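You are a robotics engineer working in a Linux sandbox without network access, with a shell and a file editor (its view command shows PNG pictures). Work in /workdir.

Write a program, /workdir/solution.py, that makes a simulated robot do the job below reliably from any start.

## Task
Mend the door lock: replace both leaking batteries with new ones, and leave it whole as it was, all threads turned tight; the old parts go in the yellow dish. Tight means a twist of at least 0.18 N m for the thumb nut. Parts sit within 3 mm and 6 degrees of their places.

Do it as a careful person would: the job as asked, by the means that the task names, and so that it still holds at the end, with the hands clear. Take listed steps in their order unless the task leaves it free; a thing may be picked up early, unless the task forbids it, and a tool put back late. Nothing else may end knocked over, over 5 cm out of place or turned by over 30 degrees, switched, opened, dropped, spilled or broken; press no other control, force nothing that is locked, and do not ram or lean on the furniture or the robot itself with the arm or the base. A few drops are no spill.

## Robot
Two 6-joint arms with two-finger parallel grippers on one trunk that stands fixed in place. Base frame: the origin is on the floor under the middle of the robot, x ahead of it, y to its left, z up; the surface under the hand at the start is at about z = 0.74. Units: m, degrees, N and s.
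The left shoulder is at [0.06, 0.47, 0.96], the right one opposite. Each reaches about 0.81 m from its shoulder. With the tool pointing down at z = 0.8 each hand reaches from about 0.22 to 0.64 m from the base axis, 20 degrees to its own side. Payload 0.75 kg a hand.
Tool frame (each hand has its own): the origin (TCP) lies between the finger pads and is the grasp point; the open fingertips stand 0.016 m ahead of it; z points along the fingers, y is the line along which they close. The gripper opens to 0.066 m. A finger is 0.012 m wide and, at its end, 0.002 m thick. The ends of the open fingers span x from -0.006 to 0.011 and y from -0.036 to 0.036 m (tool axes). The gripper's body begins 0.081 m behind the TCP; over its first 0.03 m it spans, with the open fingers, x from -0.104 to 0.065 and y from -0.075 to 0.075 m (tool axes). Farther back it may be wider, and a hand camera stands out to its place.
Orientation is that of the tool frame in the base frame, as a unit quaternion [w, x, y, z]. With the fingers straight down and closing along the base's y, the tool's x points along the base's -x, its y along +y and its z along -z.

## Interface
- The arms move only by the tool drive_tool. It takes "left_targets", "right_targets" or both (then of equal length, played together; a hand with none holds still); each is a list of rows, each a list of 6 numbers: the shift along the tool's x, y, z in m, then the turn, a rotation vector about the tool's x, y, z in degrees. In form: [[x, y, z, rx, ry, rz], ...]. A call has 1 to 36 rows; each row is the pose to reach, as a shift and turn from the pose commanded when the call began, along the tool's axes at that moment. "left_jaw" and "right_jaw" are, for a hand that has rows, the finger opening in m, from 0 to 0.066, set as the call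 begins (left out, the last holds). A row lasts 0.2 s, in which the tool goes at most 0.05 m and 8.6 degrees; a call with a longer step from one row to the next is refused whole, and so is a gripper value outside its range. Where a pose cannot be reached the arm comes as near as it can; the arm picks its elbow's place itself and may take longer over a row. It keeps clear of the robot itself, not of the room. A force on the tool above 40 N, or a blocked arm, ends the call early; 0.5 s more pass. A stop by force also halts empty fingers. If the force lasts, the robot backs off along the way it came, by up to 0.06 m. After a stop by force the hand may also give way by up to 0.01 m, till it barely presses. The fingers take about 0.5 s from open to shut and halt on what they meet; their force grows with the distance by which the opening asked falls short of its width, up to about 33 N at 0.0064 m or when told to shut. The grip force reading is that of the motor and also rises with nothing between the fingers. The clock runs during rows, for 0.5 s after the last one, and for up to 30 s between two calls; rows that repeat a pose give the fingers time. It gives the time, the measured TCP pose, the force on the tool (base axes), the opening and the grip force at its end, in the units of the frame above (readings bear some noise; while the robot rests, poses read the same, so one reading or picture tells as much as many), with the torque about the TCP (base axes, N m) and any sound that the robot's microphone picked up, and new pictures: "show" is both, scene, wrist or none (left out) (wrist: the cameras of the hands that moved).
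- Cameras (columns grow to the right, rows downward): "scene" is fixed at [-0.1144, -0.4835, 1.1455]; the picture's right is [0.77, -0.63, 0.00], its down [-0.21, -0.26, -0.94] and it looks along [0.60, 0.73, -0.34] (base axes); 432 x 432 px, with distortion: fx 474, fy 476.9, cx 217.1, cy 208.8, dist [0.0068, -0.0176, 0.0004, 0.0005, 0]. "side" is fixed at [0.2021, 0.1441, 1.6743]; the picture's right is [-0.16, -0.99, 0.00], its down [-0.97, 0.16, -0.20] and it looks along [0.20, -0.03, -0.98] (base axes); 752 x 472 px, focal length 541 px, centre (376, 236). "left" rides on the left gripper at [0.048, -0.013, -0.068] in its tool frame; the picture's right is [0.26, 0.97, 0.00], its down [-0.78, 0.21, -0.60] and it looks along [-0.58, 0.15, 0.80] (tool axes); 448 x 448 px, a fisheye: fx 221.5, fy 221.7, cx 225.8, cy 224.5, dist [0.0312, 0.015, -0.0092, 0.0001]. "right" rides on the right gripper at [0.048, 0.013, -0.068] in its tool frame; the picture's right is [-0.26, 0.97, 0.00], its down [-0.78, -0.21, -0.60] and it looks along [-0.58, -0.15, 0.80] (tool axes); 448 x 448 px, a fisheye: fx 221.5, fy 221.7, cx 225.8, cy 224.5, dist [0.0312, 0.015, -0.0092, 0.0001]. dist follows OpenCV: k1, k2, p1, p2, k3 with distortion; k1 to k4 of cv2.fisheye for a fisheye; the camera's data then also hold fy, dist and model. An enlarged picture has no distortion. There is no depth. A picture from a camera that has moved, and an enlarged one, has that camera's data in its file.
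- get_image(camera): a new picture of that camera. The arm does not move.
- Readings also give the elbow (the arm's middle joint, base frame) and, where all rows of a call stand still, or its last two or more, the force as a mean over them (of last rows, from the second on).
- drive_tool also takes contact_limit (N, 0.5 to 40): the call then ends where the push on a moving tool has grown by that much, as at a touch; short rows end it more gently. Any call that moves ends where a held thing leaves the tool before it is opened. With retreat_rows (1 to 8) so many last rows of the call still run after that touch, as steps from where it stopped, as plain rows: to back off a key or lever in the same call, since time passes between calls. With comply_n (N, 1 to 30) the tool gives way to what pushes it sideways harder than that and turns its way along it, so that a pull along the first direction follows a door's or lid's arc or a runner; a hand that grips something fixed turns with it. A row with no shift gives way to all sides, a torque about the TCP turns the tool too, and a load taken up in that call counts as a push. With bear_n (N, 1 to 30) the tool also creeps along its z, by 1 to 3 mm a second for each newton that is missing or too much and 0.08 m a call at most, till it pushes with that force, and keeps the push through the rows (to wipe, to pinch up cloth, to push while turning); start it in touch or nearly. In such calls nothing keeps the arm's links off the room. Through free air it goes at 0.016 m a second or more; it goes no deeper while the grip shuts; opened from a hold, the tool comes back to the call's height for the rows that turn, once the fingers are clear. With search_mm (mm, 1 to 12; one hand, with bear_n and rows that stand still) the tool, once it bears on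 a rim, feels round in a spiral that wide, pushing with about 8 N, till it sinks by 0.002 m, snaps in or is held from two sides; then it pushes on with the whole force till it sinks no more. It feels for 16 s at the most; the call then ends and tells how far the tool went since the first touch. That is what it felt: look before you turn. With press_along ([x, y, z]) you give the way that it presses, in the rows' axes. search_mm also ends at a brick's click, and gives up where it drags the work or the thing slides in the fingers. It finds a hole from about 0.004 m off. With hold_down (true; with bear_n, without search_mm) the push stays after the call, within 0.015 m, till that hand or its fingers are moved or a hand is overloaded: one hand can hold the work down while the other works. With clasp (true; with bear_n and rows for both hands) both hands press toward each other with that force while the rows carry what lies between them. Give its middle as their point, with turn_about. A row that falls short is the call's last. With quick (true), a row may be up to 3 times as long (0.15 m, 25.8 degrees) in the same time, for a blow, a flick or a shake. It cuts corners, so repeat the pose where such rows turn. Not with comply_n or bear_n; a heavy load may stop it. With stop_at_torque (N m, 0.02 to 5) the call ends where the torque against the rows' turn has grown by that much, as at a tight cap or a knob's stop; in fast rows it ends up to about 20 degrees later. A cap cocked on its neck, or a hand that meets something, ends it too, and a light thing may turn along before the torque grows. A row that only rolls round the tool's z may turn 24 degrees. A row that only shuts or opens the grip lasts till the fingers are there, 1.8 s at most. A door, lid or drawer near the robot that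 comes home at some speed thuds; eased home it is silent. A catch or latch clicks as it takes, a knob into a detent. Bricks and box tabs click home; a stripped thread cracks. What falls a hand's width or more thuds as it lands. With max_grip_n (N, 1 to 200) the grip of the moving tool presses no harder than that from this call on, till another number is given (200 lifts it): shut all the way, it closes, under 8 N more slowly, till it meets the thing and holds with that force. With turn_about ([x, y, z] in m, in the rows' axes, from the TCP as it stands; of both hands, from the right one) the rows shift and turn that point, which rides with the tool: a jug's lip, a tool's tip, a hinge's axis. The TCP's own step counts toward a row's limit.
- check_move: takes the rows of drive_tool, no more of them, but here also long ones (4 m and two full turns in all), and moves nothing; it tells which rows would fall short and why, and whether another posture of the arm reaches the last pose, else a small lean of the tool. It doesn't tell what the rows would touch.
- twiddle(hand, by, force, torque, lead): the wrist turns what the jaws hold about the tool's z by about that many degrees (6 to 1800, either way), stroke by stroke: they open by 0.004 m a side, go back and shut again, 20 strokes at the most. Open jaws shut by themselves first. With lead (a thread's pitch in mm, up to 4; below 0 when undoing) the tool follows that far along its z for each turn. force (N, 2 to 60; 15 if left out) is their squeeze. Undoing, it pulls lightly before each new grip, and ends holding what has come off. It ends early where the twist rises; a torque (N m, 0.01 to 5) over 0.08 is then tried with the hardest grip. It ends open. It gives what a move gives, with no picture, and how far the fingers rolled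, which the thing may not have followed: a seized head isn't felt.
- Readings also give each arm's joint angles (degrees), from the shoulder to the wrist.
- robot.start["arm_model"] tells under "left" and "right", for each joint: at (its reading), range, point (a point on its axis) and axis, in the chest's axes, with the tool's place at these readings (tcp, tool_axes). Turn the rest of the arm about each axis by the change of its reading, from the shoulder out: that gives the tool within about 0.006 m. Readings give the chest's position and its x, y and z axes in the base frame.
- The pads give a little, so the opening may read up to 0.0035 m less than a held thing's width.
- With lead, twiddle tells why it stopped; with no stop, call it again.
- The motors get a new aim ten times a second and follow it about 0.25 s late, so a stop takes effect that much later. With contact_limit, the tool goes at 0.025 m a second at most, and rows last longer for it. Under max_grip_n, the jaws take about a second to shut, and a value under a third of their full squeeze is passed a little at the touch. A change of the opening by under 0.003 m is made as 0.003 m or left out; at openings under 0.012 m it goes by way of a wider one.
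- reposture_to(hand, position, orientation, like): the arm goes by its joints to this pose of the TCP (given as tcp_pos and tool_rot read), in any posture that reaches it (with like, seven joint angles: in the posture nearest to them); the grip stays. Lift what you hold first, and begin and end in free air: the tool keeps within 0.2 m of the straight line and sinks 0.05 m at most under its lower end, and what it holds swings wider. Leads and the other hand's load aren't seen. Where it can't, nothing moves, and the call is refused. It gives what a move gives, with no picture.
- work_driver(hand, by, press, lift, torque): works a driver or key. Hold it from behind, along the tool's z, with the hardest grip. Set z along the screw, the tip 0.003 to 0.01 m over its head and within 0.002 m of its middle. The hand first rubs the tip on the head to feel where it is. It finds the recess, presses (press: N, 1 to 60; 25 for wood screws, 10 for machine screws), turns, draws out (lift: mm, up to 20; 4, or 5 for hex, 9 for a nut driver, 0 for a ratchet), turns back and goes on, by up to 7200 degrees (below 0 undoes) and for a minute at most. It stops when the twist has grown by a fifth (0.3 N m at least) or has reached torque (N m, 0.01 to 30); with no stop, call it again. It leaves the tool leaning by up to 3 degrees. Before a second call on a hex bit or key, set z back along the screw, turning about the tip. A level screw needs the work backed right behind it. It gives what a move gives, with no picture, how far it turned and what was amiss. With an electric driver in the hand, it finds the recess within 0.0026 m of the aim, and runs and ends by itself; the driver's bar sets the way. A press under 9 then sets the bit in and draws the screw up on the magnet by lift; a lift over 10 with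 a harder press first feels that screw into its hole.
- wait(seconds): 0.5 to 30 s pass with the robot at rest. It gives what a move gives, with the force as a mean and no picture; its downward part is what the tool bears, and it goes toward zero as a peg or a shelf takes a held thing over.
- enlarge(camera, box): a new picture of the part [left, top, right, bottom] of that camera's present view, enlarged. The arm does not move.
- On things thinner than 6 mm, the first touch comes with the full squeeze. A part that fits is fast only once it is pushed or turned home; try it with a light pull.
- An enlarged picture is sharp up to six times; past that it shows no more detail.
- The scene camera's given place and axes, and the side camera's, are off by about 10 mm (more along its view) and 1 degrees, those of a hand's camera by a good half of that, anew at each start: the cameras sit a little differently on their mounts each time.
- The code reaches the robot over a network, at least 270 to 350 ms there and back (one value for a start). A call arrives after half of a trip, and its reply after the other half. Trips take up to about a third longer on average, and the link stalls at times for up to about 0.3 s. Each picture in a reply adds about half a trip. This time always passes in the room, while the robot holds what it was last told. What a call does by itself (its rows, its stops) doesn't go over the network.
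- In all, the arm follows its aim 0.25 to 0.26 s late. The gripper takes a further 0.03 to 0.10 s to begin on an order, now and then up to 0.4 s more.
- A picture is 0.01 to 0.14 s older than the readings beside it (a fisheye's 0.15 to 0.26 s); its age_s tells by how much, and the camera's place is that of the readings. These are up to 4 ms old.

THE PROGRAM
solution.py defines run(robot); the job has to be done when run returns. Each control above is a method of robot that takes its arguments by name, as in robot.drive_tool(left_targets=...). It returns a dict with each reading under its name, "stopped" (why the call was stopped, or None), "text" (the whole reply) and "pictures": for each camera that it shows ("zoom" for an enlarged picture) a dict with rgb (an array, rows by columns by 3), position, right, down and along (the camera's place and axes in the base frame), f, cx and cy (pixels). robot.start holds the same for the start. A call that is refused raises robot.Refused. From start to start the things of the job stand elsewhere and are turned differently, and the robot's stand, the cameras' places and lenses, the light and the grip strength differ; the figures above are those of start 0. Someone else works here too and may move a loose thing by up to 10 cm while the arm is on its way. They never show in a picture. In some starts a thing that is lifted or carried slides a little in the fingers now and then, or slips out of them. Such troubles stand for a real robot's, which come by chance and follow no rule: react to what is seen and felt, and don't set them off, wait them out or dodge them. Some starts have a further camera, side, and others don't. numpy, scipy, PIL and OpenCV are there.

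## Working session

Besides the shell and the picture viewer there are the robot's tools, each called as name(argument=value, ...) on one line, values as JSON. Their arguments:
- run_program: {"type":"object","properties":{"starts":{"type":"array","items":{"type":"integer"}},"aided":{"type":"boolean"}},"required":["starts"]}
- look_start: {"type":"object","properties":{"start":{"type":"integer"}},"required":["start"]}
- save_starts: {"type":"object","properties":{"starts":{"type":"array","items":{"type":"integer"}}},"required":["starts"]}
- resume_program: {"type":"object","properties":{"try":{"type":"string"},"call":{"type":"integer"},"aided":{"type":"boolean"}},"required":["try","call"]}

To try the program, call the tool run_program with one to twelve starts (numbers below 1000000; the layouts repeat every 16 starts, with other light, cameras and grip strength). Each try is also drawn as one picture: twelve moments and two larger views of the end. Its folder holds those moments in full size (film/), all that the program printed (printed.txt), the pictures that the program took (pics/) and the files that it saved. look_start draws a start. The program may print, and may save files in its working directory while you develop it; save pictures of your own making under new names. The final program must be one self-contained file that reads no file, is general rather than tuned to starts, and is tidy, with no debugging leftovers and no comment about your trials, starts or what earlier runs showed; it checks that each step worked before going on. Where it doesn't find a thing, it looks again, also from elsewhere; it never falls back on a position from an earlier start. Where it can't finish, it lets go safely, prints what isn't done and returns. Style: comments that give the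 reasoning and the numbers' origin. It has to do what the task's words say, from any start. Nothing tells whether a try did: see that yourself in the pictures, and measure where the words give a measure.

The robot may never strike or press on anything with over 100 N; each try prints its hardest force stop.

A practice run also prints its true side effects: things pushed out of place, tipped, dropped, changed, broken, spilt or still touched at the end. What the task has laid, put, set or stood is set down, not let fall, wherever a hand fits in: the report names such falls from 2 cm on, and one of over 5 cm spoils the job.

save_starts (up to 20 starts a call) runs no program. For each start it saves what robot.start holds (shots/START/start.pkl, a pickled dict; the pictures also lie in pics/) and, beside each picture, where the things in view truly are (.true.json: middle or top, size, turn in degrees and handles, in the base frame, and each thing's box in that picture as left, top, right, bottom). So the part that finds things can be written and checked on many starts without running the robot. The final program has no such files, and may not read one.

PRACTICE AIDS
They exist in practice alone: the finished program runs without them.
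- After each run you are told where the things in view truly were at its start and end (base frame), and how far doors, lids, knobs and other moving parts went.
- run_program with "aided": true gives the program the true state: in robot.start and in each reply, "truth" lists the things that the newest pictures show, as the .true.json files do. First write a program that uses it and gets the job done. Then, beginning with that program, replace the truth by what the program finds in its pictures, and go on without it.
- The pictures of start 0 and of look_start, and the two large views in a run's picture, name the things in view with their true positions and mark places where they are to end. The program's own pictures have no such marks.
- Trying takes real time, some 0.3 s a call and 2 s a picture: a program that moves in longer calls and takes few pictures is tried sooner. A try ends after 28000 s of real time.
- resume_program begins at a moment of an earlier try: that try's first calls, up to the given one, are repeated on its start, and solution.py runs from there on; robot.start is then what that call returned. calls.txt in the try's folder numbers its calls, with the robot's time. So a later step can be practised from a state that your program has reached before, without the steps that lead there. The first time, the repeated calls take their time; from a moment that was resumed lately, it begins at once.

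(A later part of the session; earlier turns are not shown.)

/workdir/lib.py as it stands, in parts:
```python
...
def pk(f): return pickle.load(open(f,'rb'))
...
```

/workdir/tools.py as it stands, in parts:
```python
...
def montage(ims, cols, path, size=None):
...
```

```bash
cd /workdir && ls && ls dev runs && cat mk.sh lib.py tools.py show.py && cat dev/p0_const.py dev/p1_base.py
```

```text
__pycache__
a1.py
a2.py
a3.py
a4.py
a5.py
a6.py
cal1.pkl
dev
lib.py
m.png
m_scene.png
mk.sh
pics
runs
shots
show.py
solution.py
start0
tools.py
dev:
base0.py
e1.py
e2.py
e3.py
e4.py
e_ctl.py
e_id.py
hooks.py
kin.py
p0_const.py
p1_base.py
p2_arm.py
p3_cam.py
p4_fit.py
vis0.py
x_fit.py
x_roll.py

runs:
002_start0
003_start0
004_start0
005_start0
006_start0
006_start5
006_start9
007_start0
008_start0
009_start0
010_start0
011_start0
011_start12
011_start21
011_start3
011_start6
011_start9
#!/bin/bash
cd /workdir; cat dev/p1_base.py dev/p0_const.py dev/p2_arm.py dev/p3_cam.py dev/hooks.py dev/x_fit.py "$@" > solution.py; python3 -m py_compile solution.py
import glob,os
for _f in ['p1_base','p0_const','p2_arm','p3_cam','p4_fit']+[os.path.basename(f)[:-3] for f in sorted(glob.glob('/workdir/dev/p[5-9]*.py'))]:
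    exec(compile(open(f'/workdir/dev/{_f}.py').read(),_f,'exec'))
from tools import *
np.set_printoptions(precision=2,suppress=True,linewidth=200)
def pk(f): return pickle.load(open(f,'rb'))
def overlay(view,shape,T,z=1,blind=None,im=None,col=(0,255,0)):
    if im is None: im=cv2.resize(np.clip((view.rgb/255.)**.75*255,0,255).astype('u1'),None,fx=z,fy=z,interpolation=cv2.INTER_CUBIC)
    t=np.vstack(shape.edges); P=apply(T,t[:,:3]); ok=~shape.hides(t[:,:3],inv(T)[:3,3],-.00025)&(P[:,2]>.01)
    if blind is not None: ok&=~blind.hides(P,np.zeros(3),.0007)
    for u in view.project(P[ok]):
        if np.abs(u).max()<5000: cv2.circle(im,tuple(np.round((u+.5)*z-.5).astype(int)),0 if z==1 else 1,col,-1)
    return im
import pickle, json, glob, numpy as np, cv2
def load(s): return pickle.load(open(f'/workdir/shots/{s}/start.pkl','rb'))
def truth(s):
    out=[]
    for f in sorted(glob.glob(f'/workdir/shots/{s}/pics/*.true.json')):
        for t in json.load(open(f))['things']:
            t=dict(t); t.pop('box',None)
            if t not in out: out.append(t)
    return out
def montage(ims, cols, path, size=None):
    h=max(i.shape[0] for i in ims); w=max(i.shape[1] for i in ims)
    rows=(len(ims)+cols-1)//cols
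    M=np.zeros((rows*h,cols*w,3),np.uint8)
    for k,i in enumerate(ims):
        if i.ndim==2: i=np.dstack([i]*3)
        M[(k//cols)*h:(k//cols)*h+i.shape[0],(k%cols)*w:(k%cols)*w+i.shape[1]]=i
    if size: M=cv2.resize(M,None,fx=size,fy=size,interpolation=cv2.INTER_AREA)
    cv2.imwrite(path,M[...,::-1])
def lastrun(k=-1): return sorted(glob.glob('/workdir/runs/*'))[k]
def logpics(run):
    L=pickle.load(open(run+'/log.pkl','rb'))
    return {t:dict(list(r['pictures'].values())[0],last=r.get('last')) for t,p,R,r in L if r.get('pictures')}
import sys,os
from tools import *
run=lastrun() if len(sys.argv)<2 or not sys.argv[1].startswith('runs') else sys.argv.pop(1)
pats=sys.argv[1:]
fs=[]
for p in pats: fs+=sorted(glob.glob(run+'/'+p),key=os.path.getmtime)
ims=[]
for f in fs:
    im=(pickle.load(open(f,'rb'))['rgb'] if f.endswith('pkl') else cv2.imread(f)[...,::-1]).copy()
    cv2.putText(im,os.path.basename(f)[:-4],(4,14),0,.5,(255,255,255),1); ims.append(im)
montage(ims,min(4,len(ims)) if len(ims)!=6 else 3,'m.png')
MOUNT_PLACE = {"left": (0.0475, -0.0128, -0.0678), "right": (0.0475, 0.0128, -0.0678)}
MOUNT_AXES = {side: Rotation.from_matrix([[0.256 * s, -0.7757, -0.5769], [0.9667, 0.2054 * s, 0.1527 * s],
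                                          [0.0, -0.5967, 0.8024]]).as_matrix()
              for side, s in (("left", 1), ("right", -1))}
import numpy as np
import cv2
from scipy.spatial.transform import Rotation
from scipy.ndimage import gaussian_filter1d

inv = np.linalg.inv
norm = np.linalg.norm
MM = 0.001
X, Y, Z = np.eye(3)


def rot(degrees):
    return Rotation.from_rotvec(np.radians(degrees)).as_matrix()


def rotvec(R):
    return np.degrees(Rotation.from_matrix(R[:3, :3]).as_rotvec())


def pose(R=None, p=(0, 0, 0)):
    T = np.eye(4)
    if R is not None:
        T[:3, :3] = R[:3, :3]
    T[:3, 3] = p
    return T


def shift(x=0.0, y=0.0, z=0.0):
    return pose(None, (x, y, z))


def spin(degrees):
    return pose(rot([0, 0, degrees]))


def apply(T, points):
    return np.asarray(points, float) @ T[:3, :3].T + T[:3, 3]


def unit(v):
    v = np.asarray(v, float)
    return v / np.maximum(norm(v, axis=-1, keepdims=True), 1e-12)


def heading(v):
    return np.degrees(np.arctan2(v[1], v[0]))


def wrap(degrees, period=360):
    return (degrees + period / 2) % period - period / 2


def blend(A, B, t):
    return pose(A[:3, :3] @ rot(t * rotvec(A[:3, :3].T @ B[:3, :3])), A[:3, 3] + t * (B[:3, 3] - A[:3, 3]))


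DOWN = pose(np.diag([-1.0, 1.0, -1.0]))
JOINTS = [0, 1, 3, 4, 5, 6]


class Chain:
    def __init__(self, start, side):
        model, chest = start["arm_model"][side], np.array(start["chest position"])
        self.at = np.array(model["at"])[JOINTS]
        self.limits = np.array(model["range"])[JOINTS]
        self.points = np.array(model["point"])[JOINTS] + chest
        self.axes = unit(np.array(model["axis"])[JOINTS])
        axes = Rotation.from_matrix(np.array(model["tool_axes"]).T).as_matrix()
        self.tool = pose(axes, np.array(model["tcp"]) + chest)

    def forward(self, q):
        turns = rot(self.axes * (q - self.at)[:, None])
        T, axes, points = np.eye(4), np.zeros((6, 3)), np.zeros((6, 3))
        for i in range(6):
            axes[i], points[i] = T[:3, :3] @ self.axes[i], apply(T, self.points[i])
            T = T @ pose(turns[i], self.points[i] - turns[i] @ self.points[i])
        T = T @ self.tool
        return T, np.vstack([np.radians(np.cross(axes, T[:3, 3] - points)).T, axes.T])

    def solve(self, T, q):
        q = np.array(q, float)
        for _ in range(40):
            now, J = self.forward(q)
            miss = np.r_[T[:3, 3] - now[:3, 3], rotvec(T[:3, :3] @ now[:3, :3].T)]
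            if norm(miss[:3]) < 1e-6 and norm(miss[3:]) < 1e-3:
                return q
            step = np.linalg.lstsq(J, miss, rcond=None)[0]
            q += step * min(1.0, 20 / np.abs(step).max())
        return None
```

```bash
cd /workdir && cat dev/p2_arm.py dev/p3_cam.py dev/p4_fit.py dev/hooks.py
```

```text
class Arm:
    HALF_PLAY = np.array([0.18, 1.1, 0.45, 0.14, 0.2, 0.18])

    def __init__(self, robot, side):
        self.robot, self.side = robot, side
        self.chain = Chain(robot.start, side)
        self.error = np.eye(4)
        self.mount = pose(MOUNT_AXES[side], MOUNT_PLACE[side])
        self.take(robot.start)
        self.aim = self.q.copy()
        self.band = np.c_[np.zeros(6), self.HALF_PLAY]
        self.doubt = np.array([np.diag([h ** 2, (0.2 * h) ** 2]) for h in self.HALF_PLAY])

    def take(self, reply):
        w, x, y, z = reply[self.side + "_tool_rot"]
        T = pose(Rotation.from_quat([x, y, z, w]).as_matrix(), reply[self.side + "_tcp_pos"])
        q = np.array(reply[self.side + "_joint angles"])[JOINTS]
        now, J = self.chain.forward(q)
        miss = np.r_[T[:3, 3] - now[:3, 3], rotvec(T[:3, :3] @ now[:3, :3].T)]
        weight = 1 / np.array([5e-5] * 3 + [0.04] * 3)
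        self.q = q + np.linalg.lstsq(np.vstack([J * weight[:, None], np.eye(6) / 0.03]),
                                     np.r_[miss * weight, np.zeros(6)], rcond=None)[0]
        self.read = self.chain.forward(self.q)[0]
        self.width = reply[self.side + "_gripper_width"]
        self.force = np.array(reply[self.side + "_contact_force"])
        self.reply = reply

    @property
    def tool(self):
        return self.error @ self.read

    def joints_for(self, T, near=None):
        return self.chain.solve(inv(self.error) @ T, self.q if near is None else near)

    def resync(self):
        self.aim = self.q + self.band[:, 0]
        self.doubt[:, 0, 0] += self.HALF_PLAY ** 2

    def send(self, aims, jaw=None, **options):
        back = inv(self.chain.forward(self.aim)[0])
        steps = [back @ self.chain.forward(a)[0] for a in aims]
        options[self.side + "_targets"] = [np.r_[D[:3, 3], rotvec(D)].tolist() for D in steps]
        if jaw is not None:
            options[self.side + "_jaw"] = float(jaw)
        self.take(self.robot.drive_tool(**options))
        self.aim = aims[-1]
        if self.reply["stopped"]:
            self.resync()
        return not self.reply["stopped"]

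    def follow(self, path, jaw=None, free=True, **options):
        centre, half = self.band.T
        start, way, aims = self.q, np.zeros(6), []
        for before, after in zip([start] + path[:-1], path):
            way = np.where(np.abs(after - before) > 0.02, np.sign(after - before), way)
            if not aims:
                aims.append(before + centre + way * half)
            aims.append(after + centre + way * half)
        edge = aims[-1]
        aims += [edge] + [path[-1] + centre] * free
        for i in range(0, len(aims), 36):
            if not self.send(aims[i:i + 36], jaw, **options):
                return False
        if free:
            for j in np.flatnonzero(way):
                P, h = self.doubt[j], np.array([1.0, way[j]])
                P += np.diag([0.03, 0.01]) ** 2 * (1 + norm((self.q - start)[:3]) ** 2) * self.HALF_PLAY[j] ** 2 + np.diag([0.04 ** 2, 0])
                gain = P @ h / (h @ P @ h + 0.1 ** 2)
                self.band[j] += gain * (path[-1][j] - self.q[j])
                P -= np.outer(gain, h @ P)
            self.band[:, 1] = np.clip(self.band[:, 1], 0.4 * self.HALF_PLAY, 1.7 * self.HALF_PLAY)
        return True

    def line(self, T, step=0.03):
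        A = self.tool
        n = int(max(1, np.ceil(norm(T[:3, 3] - A[:3, 3]) / step), np.ceil(norm(rotvec(inv(A) @ T)) / 6)))
        path = [self.q]
        for i in range(n):
            path.append(self.joints_for(blend(A, T, (i + 1) / n), path[-1]))
        return path[1:]

    def move(self, T, step=0.03, **options):
        return self.follow(self.line(T, step), **options)

    def settle(self, T, within=0.5 * MM, tries=5):
        for _ in range(tries):
            miss = T[:3, 3] - self.tool[:3, 3]
            turn = norm(rotvec(inv(self.tool) @ T))
            if norm(miss[:2]) < within and abs(miss[2]) < 2 * within and turn < 0.8:
                return True
            if norm(miss[:2]) < 2.5 * MM and abs(miss[2]) < 2 * within and turn < 0.8:
                J = self.chain.forward(self.q)[1]
                wrist = np.zeros(6)
                wrist[3:5] = np.linalg.solve(J[:2, 3:5], miss[:2])
                self.follow([self.q + wrist])
            else:
                self.move(T)
        return False

    def jaws(self, opening, **options):
        self.send([self.aim] * 4, opening, **options)


class View:
    def __init__(self, picture):
        self.rgb = picture["rgb"]
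        self.image = self.rgb.astype(np.float32)
        self.grain = max(0.15, 1.5 * np.median(np.abs(cv2.Sobel(cv2.blur(self.image @ LIGHT, (3, 3)), -1, 1, 0) / 8)))
        self.focal = np.array([picture["f"], picture.get("fy", picture["f"])])
        self.centre = np.array([picture["cx"], picture["cy"]])
        self.fisheye = picture["dist"] if picture.get("model") == "fisheye" else None

    def project(self, P):
        if self.fisheye is None:
            return P[..., :2] / np.maximum(P[..., 2:], 1e-4) * self.focal + self.centre
        r = np.maximum(np.hypot(P[..., 0], P[..., 1]), 1e-9)
        t = np.arctan2(r, P[..., 2])
        bent = t * np.polyval([*self.fisheye[::-1], 1], t * t)
        return P[..., :2] * (bent / r)[..., None] * self.focal + self.centre

    def ray(self, pixels):
        m = (np.asarray(pixels, float) - self.centre) / self.focal
        if self.fisheye is None:
            return unit(np.concatenate([m, np.ones_like(m[..., :1])], -1))
        t = bent = np.maximum(norm(m, axis=-1), 1e-9)
        for _ in range(8):
            t = bent / np.polyval([*self.fisheye[::-1], 1], t * t)
        return np.concatenate([m * (np.sin(t) / bent)[..., None], np.cos(t)[..., None]], -1)


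ANY = np.zeros(3)
LIGHT = np.array([0.58, 0.58, 0.58])
WARM = np.array([0.7, 0.3, -1.0])


class Shape:
    def __init__(self):
        self.edges, self.solids = [], []

    def edge(self, points, tangents, inward, tone, weight):
        n = len(points)
        self.edges.append(np.c_[points, unit(tangents), unit(inward), np.tile(tone, (n, 1)), np.full(n, weight)])
        return self

    def line(self, a, b, inward=ANY, tone=ANY, weight=1.0, step=2 * MM):
        a, b = np.array(a, float), np.array(b, float)
        n = max(2, int(round(norm(b - a) / step)))
        t = (np.arange(n)[:, None] + 0.5) / n
        return self.edge(a + t * (b - a), np.tile(b - a, (n, 1)), np.tile(inward, (n, 1)), tone, weight)

    def ring(self, centre, radius, tone=ANY, weight=1.0, n=42):
        t = np.arange(n) * 2 * np.pi / n
        out = np.c_[np.cos(t), np.sin(t), 0 * t]
        return self.edge(centre + radius * out, np.cross(Z, out), -out, tone, weight)

    def frame(self, centre, half_x, half_y, tone=ANY, weight=1.0, margin=1.5 * MM):
        for along, across, a, b in ((X, Y, half_x, half_y), (Y, X, half_y, half_x)):
            for s in (-1, 1):
                middle = centre + s * b * across
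                self.line(middle - (a - margin) * along, middle + (a - margin) * along, -s * across, tone, weight)
        return self

    def box(self, centre, half, place=None):
        T = shift(*centre) if place is None else place @ shift(*centre)
        self.solids.append((T, np.array(half, float), False))
        return self

    def post(self, centre, radius, half_height, place=None):
        T = shift(*centre) if place is None else place @ shift(*centre)
        self.solids.append((T, np.array([radius, radius, half_height]), True))
        return self

    def add(self, other, place=np.eye(4), edges=True):
        R = place[:3, :3].T
        if edges:
            self.edges += [np.c_[apply(place, e[:, :3]), e[:, 3:6] @ R, e[:, 6:9] @ R, e[:, 9:]] for e in other.edges]
        self.solids += [(place @ T, half, round_) for T, half, round_ in other.solids]
        return self

    def hides(self, points, eye, grow):
        hidden = np.zeros(len(points), bool)
        for T, half, round_ in self.solids:
            a, b, half = apply(inv(T), points), apply(inv(T), eye), half + grow
            d = b - a + 1e-12
            t = np.sort([(-half - a) / d, (half - a) / d], axis=0)
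            enter, leave = t[0], t[1]
            if round_:
                dd, ad = (d[:, :2] ** 2).sum(1), (a[:, :2] * d[:, :2]).sum(1)
                root = np.sqrt(np.maximum(ad ** 2 - dd * ((a[:, :2] ** 2).sum(1) - half[0] ** 2), 0))
                enter[:, 0], leave[:, 0] = (-ad - root) / dd, (-ad + root) / dd
            hidden |= np.maximum(enter.max(1), 0) < np.minimum(leave.min(1), 1) - 1e-9
        return hidden


class Fit:
    def __init__(self, place, information, share, count):
        self.place, self.information, self.share, self.count = place, information, share, count


def nudge(T, x):
    return T @ pose(rot(x[3:]), x[:3])


def gap(A, B):
    D = inv(A) @ B
    return np.r_[D[:3, 3], rotvec(D)]


def edge_candidates(view, pixels, normals, tones, reach):
    s = np.arange(-reach - 2, reach + 2.01, 0.5)
    along = np.c_[-normals[:, 1], normals[:, 0]]
    grid = (pixels[:, None, None] + s[None, :, None, None] * normals[:, None, None]
            + np.array([-2.0, -1, 0, 1, 2])[None, None, :, None] * along[:, None, None]).astype(np.float32)
    flat = grid.reshape(len(pixels), -1, 2)
    strips = cv2.remap(view.image, flat[..., 0], flat[..., 1], cv2.INTER_LINEAR, borderMode=cv2.BORDER_REPLICATE)
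    slope = 2 * gaussian_filter1d(strips.reshape(*grid.shape[:3], 3).mean(2), 1.5, axis=1, order=1, mode="nearest")
    signed = norm(tones, axis=1) > 0
    g = np.where(signed[:, None], (slope * tones[:, None]).sum(2), np.abs(slope @ LIGHT))
    left, mid, right = g[:, :-2], g[:, 1:-1], g[:, 2:]
    peaks = np.where((mid >= left) & (mid > right) & (mid > 0), mid, 0)
    best = np.argsort(-peaks, axis=1)[:, :6]
    pick = lambda a: np.take_along_axis(a, best, 1)
    offset = s[1:-1][best] + 0.25 * pick(left - right) / np.minimum(pick(left - 2 * mid + right), -1e-6)
    strength = pick(peaks)
    clear = strength ** 2 / (strength ** 2 + (3 * view.grain) ** 2)
    return np.clip(offset, -reach - 2, reach + 2), clear ** 2 * (strength / np.maximum(strength[:, :1], 1e-6)) ** 0.35


def fit(view, shape, guess, spread, blind=None, reach=(8, 4, 2), start=None):
    table = np.vstack(shape.edges)
    prior = np.diag(1 / np.asarray(spread, float) ** 2)
    T = guess if start is None else start
    size = np.array(view.rgb.shape[1::-1])
    for r in reach:
        P = apply(T, table[:, :3])
        pixels = view.project(P)
        seen = (P[:, 2] > 0.01) & (pixels > 4).all(1) & (pixels < size - 5).all(1)
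        seen &= ~shape.hides(table[:, :3], inv(T)[:3, 3], -0.25 * MM)
        if blind is not None:
            seen &= ~blind.hides(P, np.zeros(3), 0.7 * MM)
        if seen.sum() < 8:
            return Fit(guess, np.zeros((6, 6)), 0.0, 0)
        e, pixels = table[seen], pixels[seen]
        towards = lambda d: view.project(apply(T, e[:, :3] + 1e-4 * d)) - pixels
        normals = unit(towards(e[:, 3:6]))[:, ::-1] * [1, -1]
        side = np.where((towards(e[:, 6:9]) * normals).sum(1) < 0, -1.0, 1.0)
        offsets, merit = edge_candidates(view, pixels, normals, e[:, 9:12] * side[:, None], r)
        G = np.stack([(towards(axis) * normals).sum(1) / 1e-4 for axis in np.eye(3)], 1)
        J = np.c_[G, np.radians(np.cross(e[:, :3], G))]
        x, away = np.zeros(6), gap(guess, T)
        for sigma in np.geomspace(r / 2, max(0.5, r / 5), 6):
            miss = offsets - (J @ x)[:, None]
            belief = merit * np.exp(-0.5 * (miss / sigma) ** 2)
            belief *= (e[:, 12] / (belief.sum(1) + 0.15))[:, None]
            trust = 1 / (sigma ** 2 + 1.0)
            information = J.T @ (J * belief.sum(1)[:, None]) * trust
            x += np.linalg.solve(information + prior, J.T @ (belief * miss).sum(1) * trust - prior @ (away + x))
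        T = nudge(T, x)
    found = (merit * (np.abs(offsets - (J @ x)[:, None]) < 1.2)).max(1)
    return Fit(T, information, float(found @ e[:, 12] / e[:, 12].sum()), int(seen.sum()))


# ---- development hooks ----
import pickle, os, sys, time
np.set_printoptions(precision=2, suppress=True, linewidth=200)
OUT = open('log.txt', 'w')
def log(*a): print(*a, file=OUT, flush=True)
class Spy:
    def __init__(s, robot, n=0):
        s.robot = robot; s.start = robot.start; s.Refused = robot.Refused; s.n = n; s.truth = robot.start.get('truth')
    def __getattr__(s, name):
        def call(**kw):
            s.n += 1
            r = getattr(s.robot, name)(**kw)
            if r.get('truth'): s.truth = r['truth']
            extra = [l for l in r['text'].split('\n') if l and not l.startswith(('left', 'right', 'chest', 'time_s')) and name != 'enlarge']
            if extra or r.get('stopped'): log('   #%d %s:' % (s.n, name), r.get('stopped'), extra)
            return r
        return call
def checkpoint(name, spy, *objs):
    st = [{k: v for k, v in o.__dict__.items() if k != 'robot'} for o in objs]
    for d in st:
        if 'chain' in d: d['chain'] = d['chain'].__dict__
    pickle.dump((spy.n, spy.start, st), open('ck_%s.pkl' % name, 'wb')); log('CHECKPOINT', name, 'call', spy.n)
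def restore(path, spy, *objs):
    spy.n, spy.start, st = pickle.load(open(path, 'rb'))
    for o, d in zip(objs, st):
        o.__dict__.update(d); o.robot = spy
        if 'chain' in d:
            o.chain = Chain.__new__(Chain); o.chain.__dict__.update(d['chain'])
def snap(arm, tag, box=None):
    r = arm.robot.get_image(camera=arm.side) if box is None else arm.robot.enlarge(camera=arm.side, box=box)
    p = r['pictures'][arm.side if box is None else 'zoom']
    pickle.dump(dict(p, read=arm.read, q=arm.q, mount=arm.mount, error=arm.error, width=arm.width, truth=r.get('truth')), open('pic_%s.pkl' % tag, 'wb'))
    return p
def state(arm, tag, T=None):
    log('%10s' % tag, '#%d t %.0f' % (arm.robot.n, arm.reply['time_s']), 'p', arm.tool[:3, 3] * 1000, '' if T is None else 'err %s rot %s' % ((arm.tool[:3, 3] - T[:3, 3]) * 1000, rotvec(arm.tool @ inv(T))), 'w %.1f' % (arm.width * 1000), 'F', arm.force, 'q6 %.0f' % arm.q[5])
```

```bash
cd /workdir && cat a6.py a5.py dev/e3.py dev/e4.py dev/x_roll.py; ls runs/011_start0 runs/010_start0; ls start0 start0/pics
```

```text
from lib import *
from scipy.optimize import least_squares
out=pk('cal1.pkl')
for s,o in out.items():
    W,st=pk(f'runs/011_start{s}/W.pkl'); ch=Chain(st,'left'); o=[(pk(f),T,I) for f,T,I,sh in o if sh>.5]
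    for mode in ('joints','split','rigid'):
        def pred(x,p):
            M=pose(rot(x[9:12]),x[6:9]/1000)@p['mount']
            if mode=='joints': tool=ch.forward(p['q']+x[:6])[0]; Wl=W@shift(*x[12:15]/1000)@spin(x[15])
            if mode=='split': tool=pose(rot(x[3:6])@p['read'][:3,:3],p['read'][:3,3]); Wl=W@shift(*x[12:15]/1000)@spin(x[15])
            if mode=='rigid': tool=p['read']; Wl=W@shift(*x[12:15]/1000)@pose(rot(x[3:6]))
            return inv(tool@M)@Wl
        def res(x): return np.concatenate([np.linalg.cholesky(I+np.eye(6)*1e-6).T@gap(T,pred(x,p)) for p,T,I in o]+[x/np.r_[[3]*6,[8]*3,[.6]*3,[20]*3,3]*3])
        r=least_squares(res,np.zeros(16),loss='soft_l1',f_scale=5)
        E=np.array([gap(T@shift(z=.04),pred(r.x,p)@shift(z=.04)) for p,T,I in o])*np.r_[[1000]*3,[1]*3]
        print(s,mode,len(o),'cost %.0f'%r.cost,'mad',np.median(np.abs(E),0)*1.48,r.x if mode=='joints' else '')
from lib import *
S=Shape().frame(Z*.034,.066,.029).box(Z*.017,[.066,.029,.017])
for x in(-.05,.05): S.ring(np.array([x,0,.048]),.0126,WARM).post([x,0,.041],.0126,.007)
out={}
for s in (0,3,6,9,12,21):
    d=f'runs/011_start{s}'; W,st=pk(d+'/W.pkl'); out[s]=[]
    for f in sorted(glob.glob(d+'/pic_v*.pkl')):
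        p=pk(f); v=View(p); T=inv(p['read']@p['mount'])@W
        im=v.image; m=((im[...,0]-im[...,2]>.45*im[...,0])&(im[...,0]>60)&(im[...,1]>.55*im[...,0]))|((im[...,0]>240)&(im[...,2]<210))
        n,lab,stt,cen=cv2.connectedComponentsWithStats(m.astype('u1'))
        N=apply(T,[[-.05,0,.048],[.05,0,.048]]); ex=v.project(N); area=np.pi*(.013*v.focal[0]/N[:,2])**2
        idx=[min([i for i in range(1,n) if .25<stt[i,4]/area[k]<2.2] or [0],key=lambda i:norm(cen[i]-ex[k])) for k in range(2)]
        if 0 in idx or idx[0]==idx[1]: print(f,'no nuts'); continue
        a=v.ray(cen[idx]); T=pose(Rotation.align_vectors(a,unit(N))[0].as_matrix())@T
        sc=np.arccos(unit(N)[0]@unit(N)[1])/np.arccos(a[0]@a[1]); c=apply(T,[0,0,.048]); T=shift(*c*(sc-1))@T
        best=max((fit(v,S,T,[.01]*3+[3]*3,reach=r,start=T@shift(z=.048)@pose(rot([ax,0,0]))@shift(z=-.048)) for ax in(-4,0,4) for r in((8,5,3,2,2),(4,3,2,2))),key=lambda r:r.share)
        out[s].append((f,best.place,best.information,best.share))
    print(s,np.array([o[3] for o in out[s]]),'grain',v.grain)
pickle.dump(out,open('cal1.pkl','wb'))
def flat(x,y,z,yaw): return shift(x,y,z)@spin(yaw)@DOWN
def run(robot):
    robot=Spy(robot); L=Arm.__new__(Arm); R=Arm.__new__(Arm); restore('/workdir/runs/009_start0/ck_s9.pkl',robot,L,R)
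    W=shift(0.379,0.1195,0.762)@spin(-71)
    roll(L,-20); L.jaws(0)
    L.move(shift(z=.04)@L.tool,step=.005); state(L,'lifted'); snap(L,'n1',[150,110,300,260])
    def park(x,y,z,yaw,jaw):
        P=flat(x,y,z,yaw); L.move(flat(x,y,L.tool[2,3],yaw)); L.move(shift(z=.02)@P); L.move(P,step=.005); state(L,'down',P); L.jaws(jaw); L.move(flat(x,y,.88,yaw))
    park(.29,.02,.746+.016+.002,-71,.04)
    H1=W@shift(-.05,0,.10)@spin(0)@DOWN
    L.move(H1); L.settle(H1); fix(L,W,'h1',closed((-.05,))); L.settle(H1)
    G=W@shift(-.05,0,.052)@DOWN
    L.move(G,step=.01); L.settle(G); state(L,'grip',G); fix(L,W,'h2',closed((-.05,)),box=[110,60,340,290],radii=(8,5,3,2)); L.settle(G); state(L,'grip',G)
    for k in range(7):
        roll(L,-160,jaw=.036); L.jaws(0); state(L,'shut'); roll(L,160); state(L,'turned')
        if k<6: L.jaws(.036)
    L.move(shift(z=.04)@L.tool,step=.005); state(L,'lifted'); snap(L,'n2',[150,110,300,260]); log(tr(robot,'thumb nut','door lock'))
    roll(L,-20)
    park(.28,.07,.746+.016+.002,-71,.066)
    H1=W@shift(0,0,.10)@DOWN
    L.move(H1); L.settle(H1); fix(L,W,'h3',closed(())); L.settle(H1); fix(L,W,'h4',closed(()))
    checkpoint('cover',robot,L,R)
    G=W@shift(0,0,.034)@DOWN
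    L.move(shift(z=.022)@G,step=.01); L.settle(shift(z=.022)@G); L.move(G,step=.005); state(L,'cover',G); snap(L,'c0')
    L.jaws(0); state(L,'shut',G)
    L.move(shift(z=.06)@L.tool,step=.005); state(L,'lifted'); snap(L,'c1'); log(tr(robot,'battery cover','door lock'))
    park(.27,.2,.746+.034+.001,-71,.066)
    L.move(H1); snap(L,'o1',[110,20,340,250]); log(robot.truth)
    checkpoint('open',robot,L,R)
def run(robot):
    robot=Spy(robot); L=Arm(robot,'left'); R=Arm(robot,'right')
    T={t['name']:t for t in robot.start['truth']}
    c=np.array(T['battery cover']['centre']); yaw=T['battery cover']['yaw']
    W=shift(c[0],c[1],.762)@spin(yaw)
    pickle.dump((W,robot.start),open('W.pkl','wb'))
    R.move(shift(.3,-.33,1.0)@DOWN)
    for A,box in ((R,[100,120,340,330]),):
        snap(A,'R66',box); A.jaws(.03); snap(A,'R30',[160,140,290,270])
    L.move(shift(.3,.5,1.0)@DOWN)
    snap(L,'L66',[110,120,350,330]); L.jaws(.03); snap(L,'L30',[160,140,290,270]); L.jaws(.066)
    rng=np.random.default_rng(int(c[0]*1e4))
    yaws=np.linspace(-125,165,20)
    for k,y in enumerate(yaws):
        for _ in range(100):
            tilt=rng.normal(0,12,2)*(k%4>1)
            Rt=pose(rot([*tilt,0]))@spin(y-45)@DOWN
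            d=unit(Rt[:3,:3]@unit([rng.uniform(-.3,.1),rng.uniform(-.1,.1),1]))
            cam=c+[0,0,.02]-d*rng.uniform(.15,.24)
            G=pose(Rt,cam-Rt[:3,:3]@L.mount[:3,3])
            q=L.joints_for(G)
            if q is not None and G[2,3]>.865 and abs(q[5])<170 and G[0,3]>.28 and G[0,3]<.45: break
        else: continue
        L.move(shift(*rng.normal(0,.008,3))@G); L.move(G)
        v=View(dict(robot.start['pictures']['left'])); P=apply(inv(L.tool@L.mount)@W,[[x,y,.034] for x in(-.085,.085) for y in(-.045,.045)]); uv=v.project(P)
        lo=np.clip(uv.min(0)-8,0,447); hi=np.clip(uv.max(0)+8,0,447)
        snap(L,'v%02d'%k,[int(a) for a in (*lo,*hi)])
def roll(L,to,jaw=None,rate=22,**kw):
    by=to-L.aim[5]; n=max(1,int(np.ceil(abs(by)/rate)))
    sign=np.sign(L.chain.forward(L.q)[1][3:,5]@L.read[:3,2])
    rows=[[0,0,0,0,0,sign*by*(i+1)/n] for i in range(n)]
    if jaw is not None: kw[L.side+'_jaw']=jaw
    L.take(L.robot.drive_tool(**{L.side+'_targets':rows},**kw)); L.aim=L.aim.copy(); L.aim[5]=to
    if L.reply['stopped']: L.aim[5]=L.q[5]
def tr(robot,*names): return [(t['centre'],t['yaw'],t['tilt']) for t in robot.truth if t['name'] in names and 'centre' in t]
runs/010_start0:
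calls.txt
ck_cover.pkl
ck_open.pkl
film
film.png
fit_h1.png
fit_h2.png
fit_h3.png
fit_h4.png
log.txt
pic_c0.pkl
pic_c1.pkl
pic_h1.pkl
pic_h2.pkl
pic_h3.pkl
pic_h4.pkl
pic_n1.pkl
pic_n2.pkl
pic_o1.pkl
pics
printed.txt
solution.py

runs/011_start0:
W.pkl
calls.txt
film
film.png
log.txt
pic_L30.pkl
pic_L66.pkl
pic_R30.pkl
pic_R66.pkl
pic_v00.pkl
pic_v01.pkl
pic_v02.pkl
pic_v03.pkl
pic_v04.pkl
pic_v05.pkl
pic_v06.pkl
pic_v07.pkl
pic_v08.pkl
pic_v09.pkl
pic_v10.pkl
pic_v11.pkl
pic_v12.pkl
pic_v13.pkl
pic_v14.pkl
pic_v15.pkl
pic_v16.pkl
pic_v17.pkl
pic_v18.pkl
pic_v19.pkl
pics
printed.txt
solution.py
start0:
pics

start0/pics:
000_left.json
000_left.png
000_right.json
000_right.png
000_scene.json
000_scene.png
000_side.json
000_side.png
```

View /workdir/start0/pics/000_scene.png

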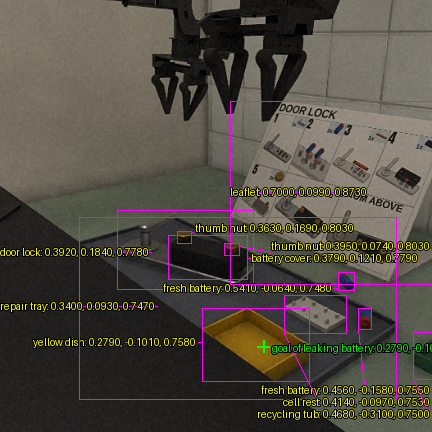

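View /workdir/start0/pics/000_side.png

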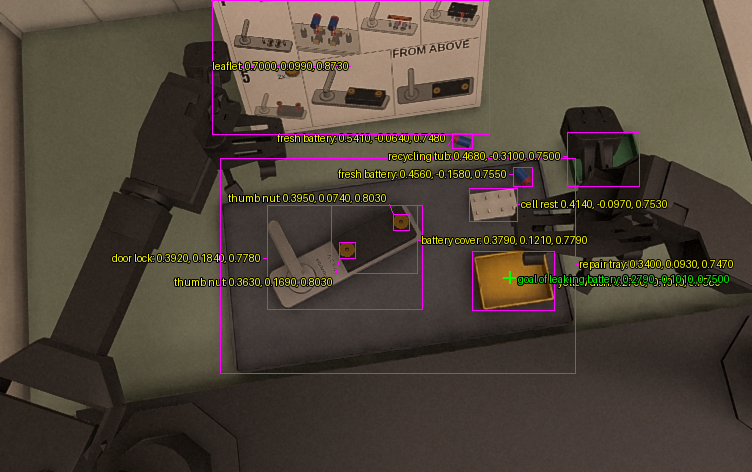

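```bash
cd /workdir && python3 -c "
from lib import *
ims=[]
for s in (0,12):
  for n in ('L66','L30','R66','R30'):
    p=pk(f'runs/011_start{s}/pic_{n}.pkl'); ims.append(p['rgb']); print(n,p['rgb'].shape,p['f'],p['cx'],p['cy'],p['width'], p.keys())
montage(ims,4,'m.png')
p=pk('runs/010_start0/pic_o1.pkl'); cv2.imwrite('m2.png',cv2.resize(p['rgb'][...,::-1],None,fx=2,fy=2,interpolation=cv2.INTER_CUBIC))
"; cat runs/010_start0/log.txt | tail -5; cat runs/010_start0/printed.txt | tail -5
```

```text
L66 (448, 448, 3) 348.0 214.2 222.7 0.0661 dict_keys(['position', 'right', 'down', 'along', 'f', 'cx', 'cy', 'age_s', 'rgb', 'read', 'q', 'mount', 'error', 'width', 'truth'])
L30 (448, 448, 3) 710.1 226.6 293.5 0.03 dict_keys(['position', 'right', 'down', 'along', 'f', 'cx', 'cy', 'age_s', 'rgb', 'read', 'q', 'mount', 'error', 'width', 'truth'])
R66 (448, 448, 3) 347.8 236.9 222.7 0.0661 dict_keys(['position', 'right', 'down', 'along', 'f', 'cx', 'cy', 'age_s', 'rgb', 'read', 'q', 'mount', 'error', 'width', 'truth'])
R30 (448, 448, 3) 710.1 226.6 293.5 0.03 dict_keys(['position', 'right', 'down', 'along', 'f', 'cx', 'cy', 'age_s', 'rgb', 'read', 'q', 'mount', 'error', 'width', 'truth'])
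L66 (448, 448, 3) 348.0 214.2 222.7 0.066 dict_keys(['position', 'right', 'down', 'along', 'f', 'cx', 'cy', 'age_s', 'rgb', 'read', 'q', 'mount', 'error', 'width', 'truth'])
L30 (448, 448, 3) 710.1 226.6 293.5 0.0301 dict_keys(['position', 'right', 'down', 'along', 'f', 'cx', 'cy', 'age_s', 'rgb', 'read', 'q', 'mount', 'error', 'width', 'truth'])
R66 (448, 448, 3) 347.8 236.9 222.7 0.066 dict_keys(['position', 'right', 'down', 'along', 'f', 'cx', 'cy', 'age_s', 'rgb', 'read', 'q', 'mount', 'error', 'width', 'truth'])
R30 (448, 448, 3) 710.1 226.6 293.5 0.0301 dict_keys(['position', 'right', 'down', 'along', 'f', 'cx', 'cy', 'age_s', 'rgb', 'read', 'q', 'mount', 'error', 'width', 'truth'])
   #158 get_image: None ['taken']
[([0.392, 0.181, 0.778], -71.0, 0), ([0.38, 0.123, 0.838], -71.0, 1)]
      down #161 t 346 p [270.41 201.23 782.15] err [0.41 1.23 1.15] rot [ 0.27 -0.02 -0.11] w 57.0 F [-5.9  5.9  4.2] q6 -19
[{'name': 'door lock', 'centre': [0.392, 0.181, 0.778], 'size': [0.27, 0.138, 0.064], 'yaw': -71.0, 'tilt': 0, 'foot_top_z': [0.746, 0.81]}, {'name': 'battery strap', 'centre': [0.379, 0.119, 0.787], 'size': [0.116, 0.016, 0.009], 'yaw': -71.0, 'tilt': 0, 'foot_top_z': [0.783, 0.792]}, {'name': 'battery cover', 'centre': [0.265, 0.193, 0.763], 'size': [0.132, 0.058, 0.034], 'yaw': -72.0, 'tilt': 0, 'foot_top_z': [0.746, 0.78]}, {'name': 'fresh battery', 'centre': [0.541, -0.064, 0.748], 'size': [0.017, 0.034, 0.017], 'yaw': -31.0, 'tilt': 0, 'foot_top_z': [0.74, 0.757]}, {'name': 'fresh battery', 'centre': [0.456, -0.159, 0.755], 'size': [0.017, 0.034, 0.017], 'yaw': 121.0, 'tilt': 7, 'foot_top_z': [0.745, 0.764]}, {'name': 'thumb nut', 'centre': [0.283, 0.062, 0.753], 'size': [0.026, 0.026, 0.014], 'yaw': -179.0, 'tilt': 0, 'foot_top_z': [0.746, 0.76]}, {'name':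 'thumb nut', 'centre': [0.293, 0.011, 0.753], 'size': [0.026, 0.026, 0.014], 'yaw': -131.0, 'tilt': 0, 'foot_top_z': [0.746, 0.76]}, {'name': 'leaking battery', 'centre': [0.373, 0.137, 0.773], 'size': [0.017, 0.034, 0.017], 'yaw': -71.0, 'tilt': 0, 'foot_top_z': [0.765, 0.782]}, {'name': 'leaking battery', 'centre': [0.385, 0.101, 0.773], 'size': [0.017, 0.034, 0.017], 'yaw': -71.0, 'tilt': 0, 'foot_top_z': [0.765, 0.782]}, {'name': 'yellow dish', 'top': [0.279, -0.102, 0.75], 'size': [0.108, 0.078], 'yaw': -90.0}, {'name': 'repair tray', 'centre': [0.341, 0.092, 0.747], 'size': [0.58, 0.3, 0.014], 'yaw': -90.0, 'tilt': 0, 'foot_top_z': [0.74, 0.754]}, {'name': 'cell rest', 'centre': [0.414, -0.098, 0.753], 'size': [0.08, 0.048, 0.015], 'yaw': -90.0, 'tilt': 0, 'foot_top_z': [0.746, 0.761]}, {'name': 'yellow dish', 'centre': [0.279, -0.102, 0.758], 'size': [0.12, 0.09, 0.025], 'yaw': -90.0, 'tilt': 0, 'foot_top_z': [0.746, 0.771]}, {'name': 'leaflet', 'centre': [0.7, 0.099, 0.873], 'size': [0.42, 0.193, 0.265], 'yaw': -90.0, 'tilt': 0, 'foot_top_z': [0.74, 1.005]}, {'name': 'recycling tub', 'centre': [0.468, -0.31, 0.75], 'size': [0.12, 0.08, 0.02], 'yaw': -90.0, 'tilt': 0, 'foot_top_z': [0.74, 0.76]}]
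CHECKPOINT open call 165
```

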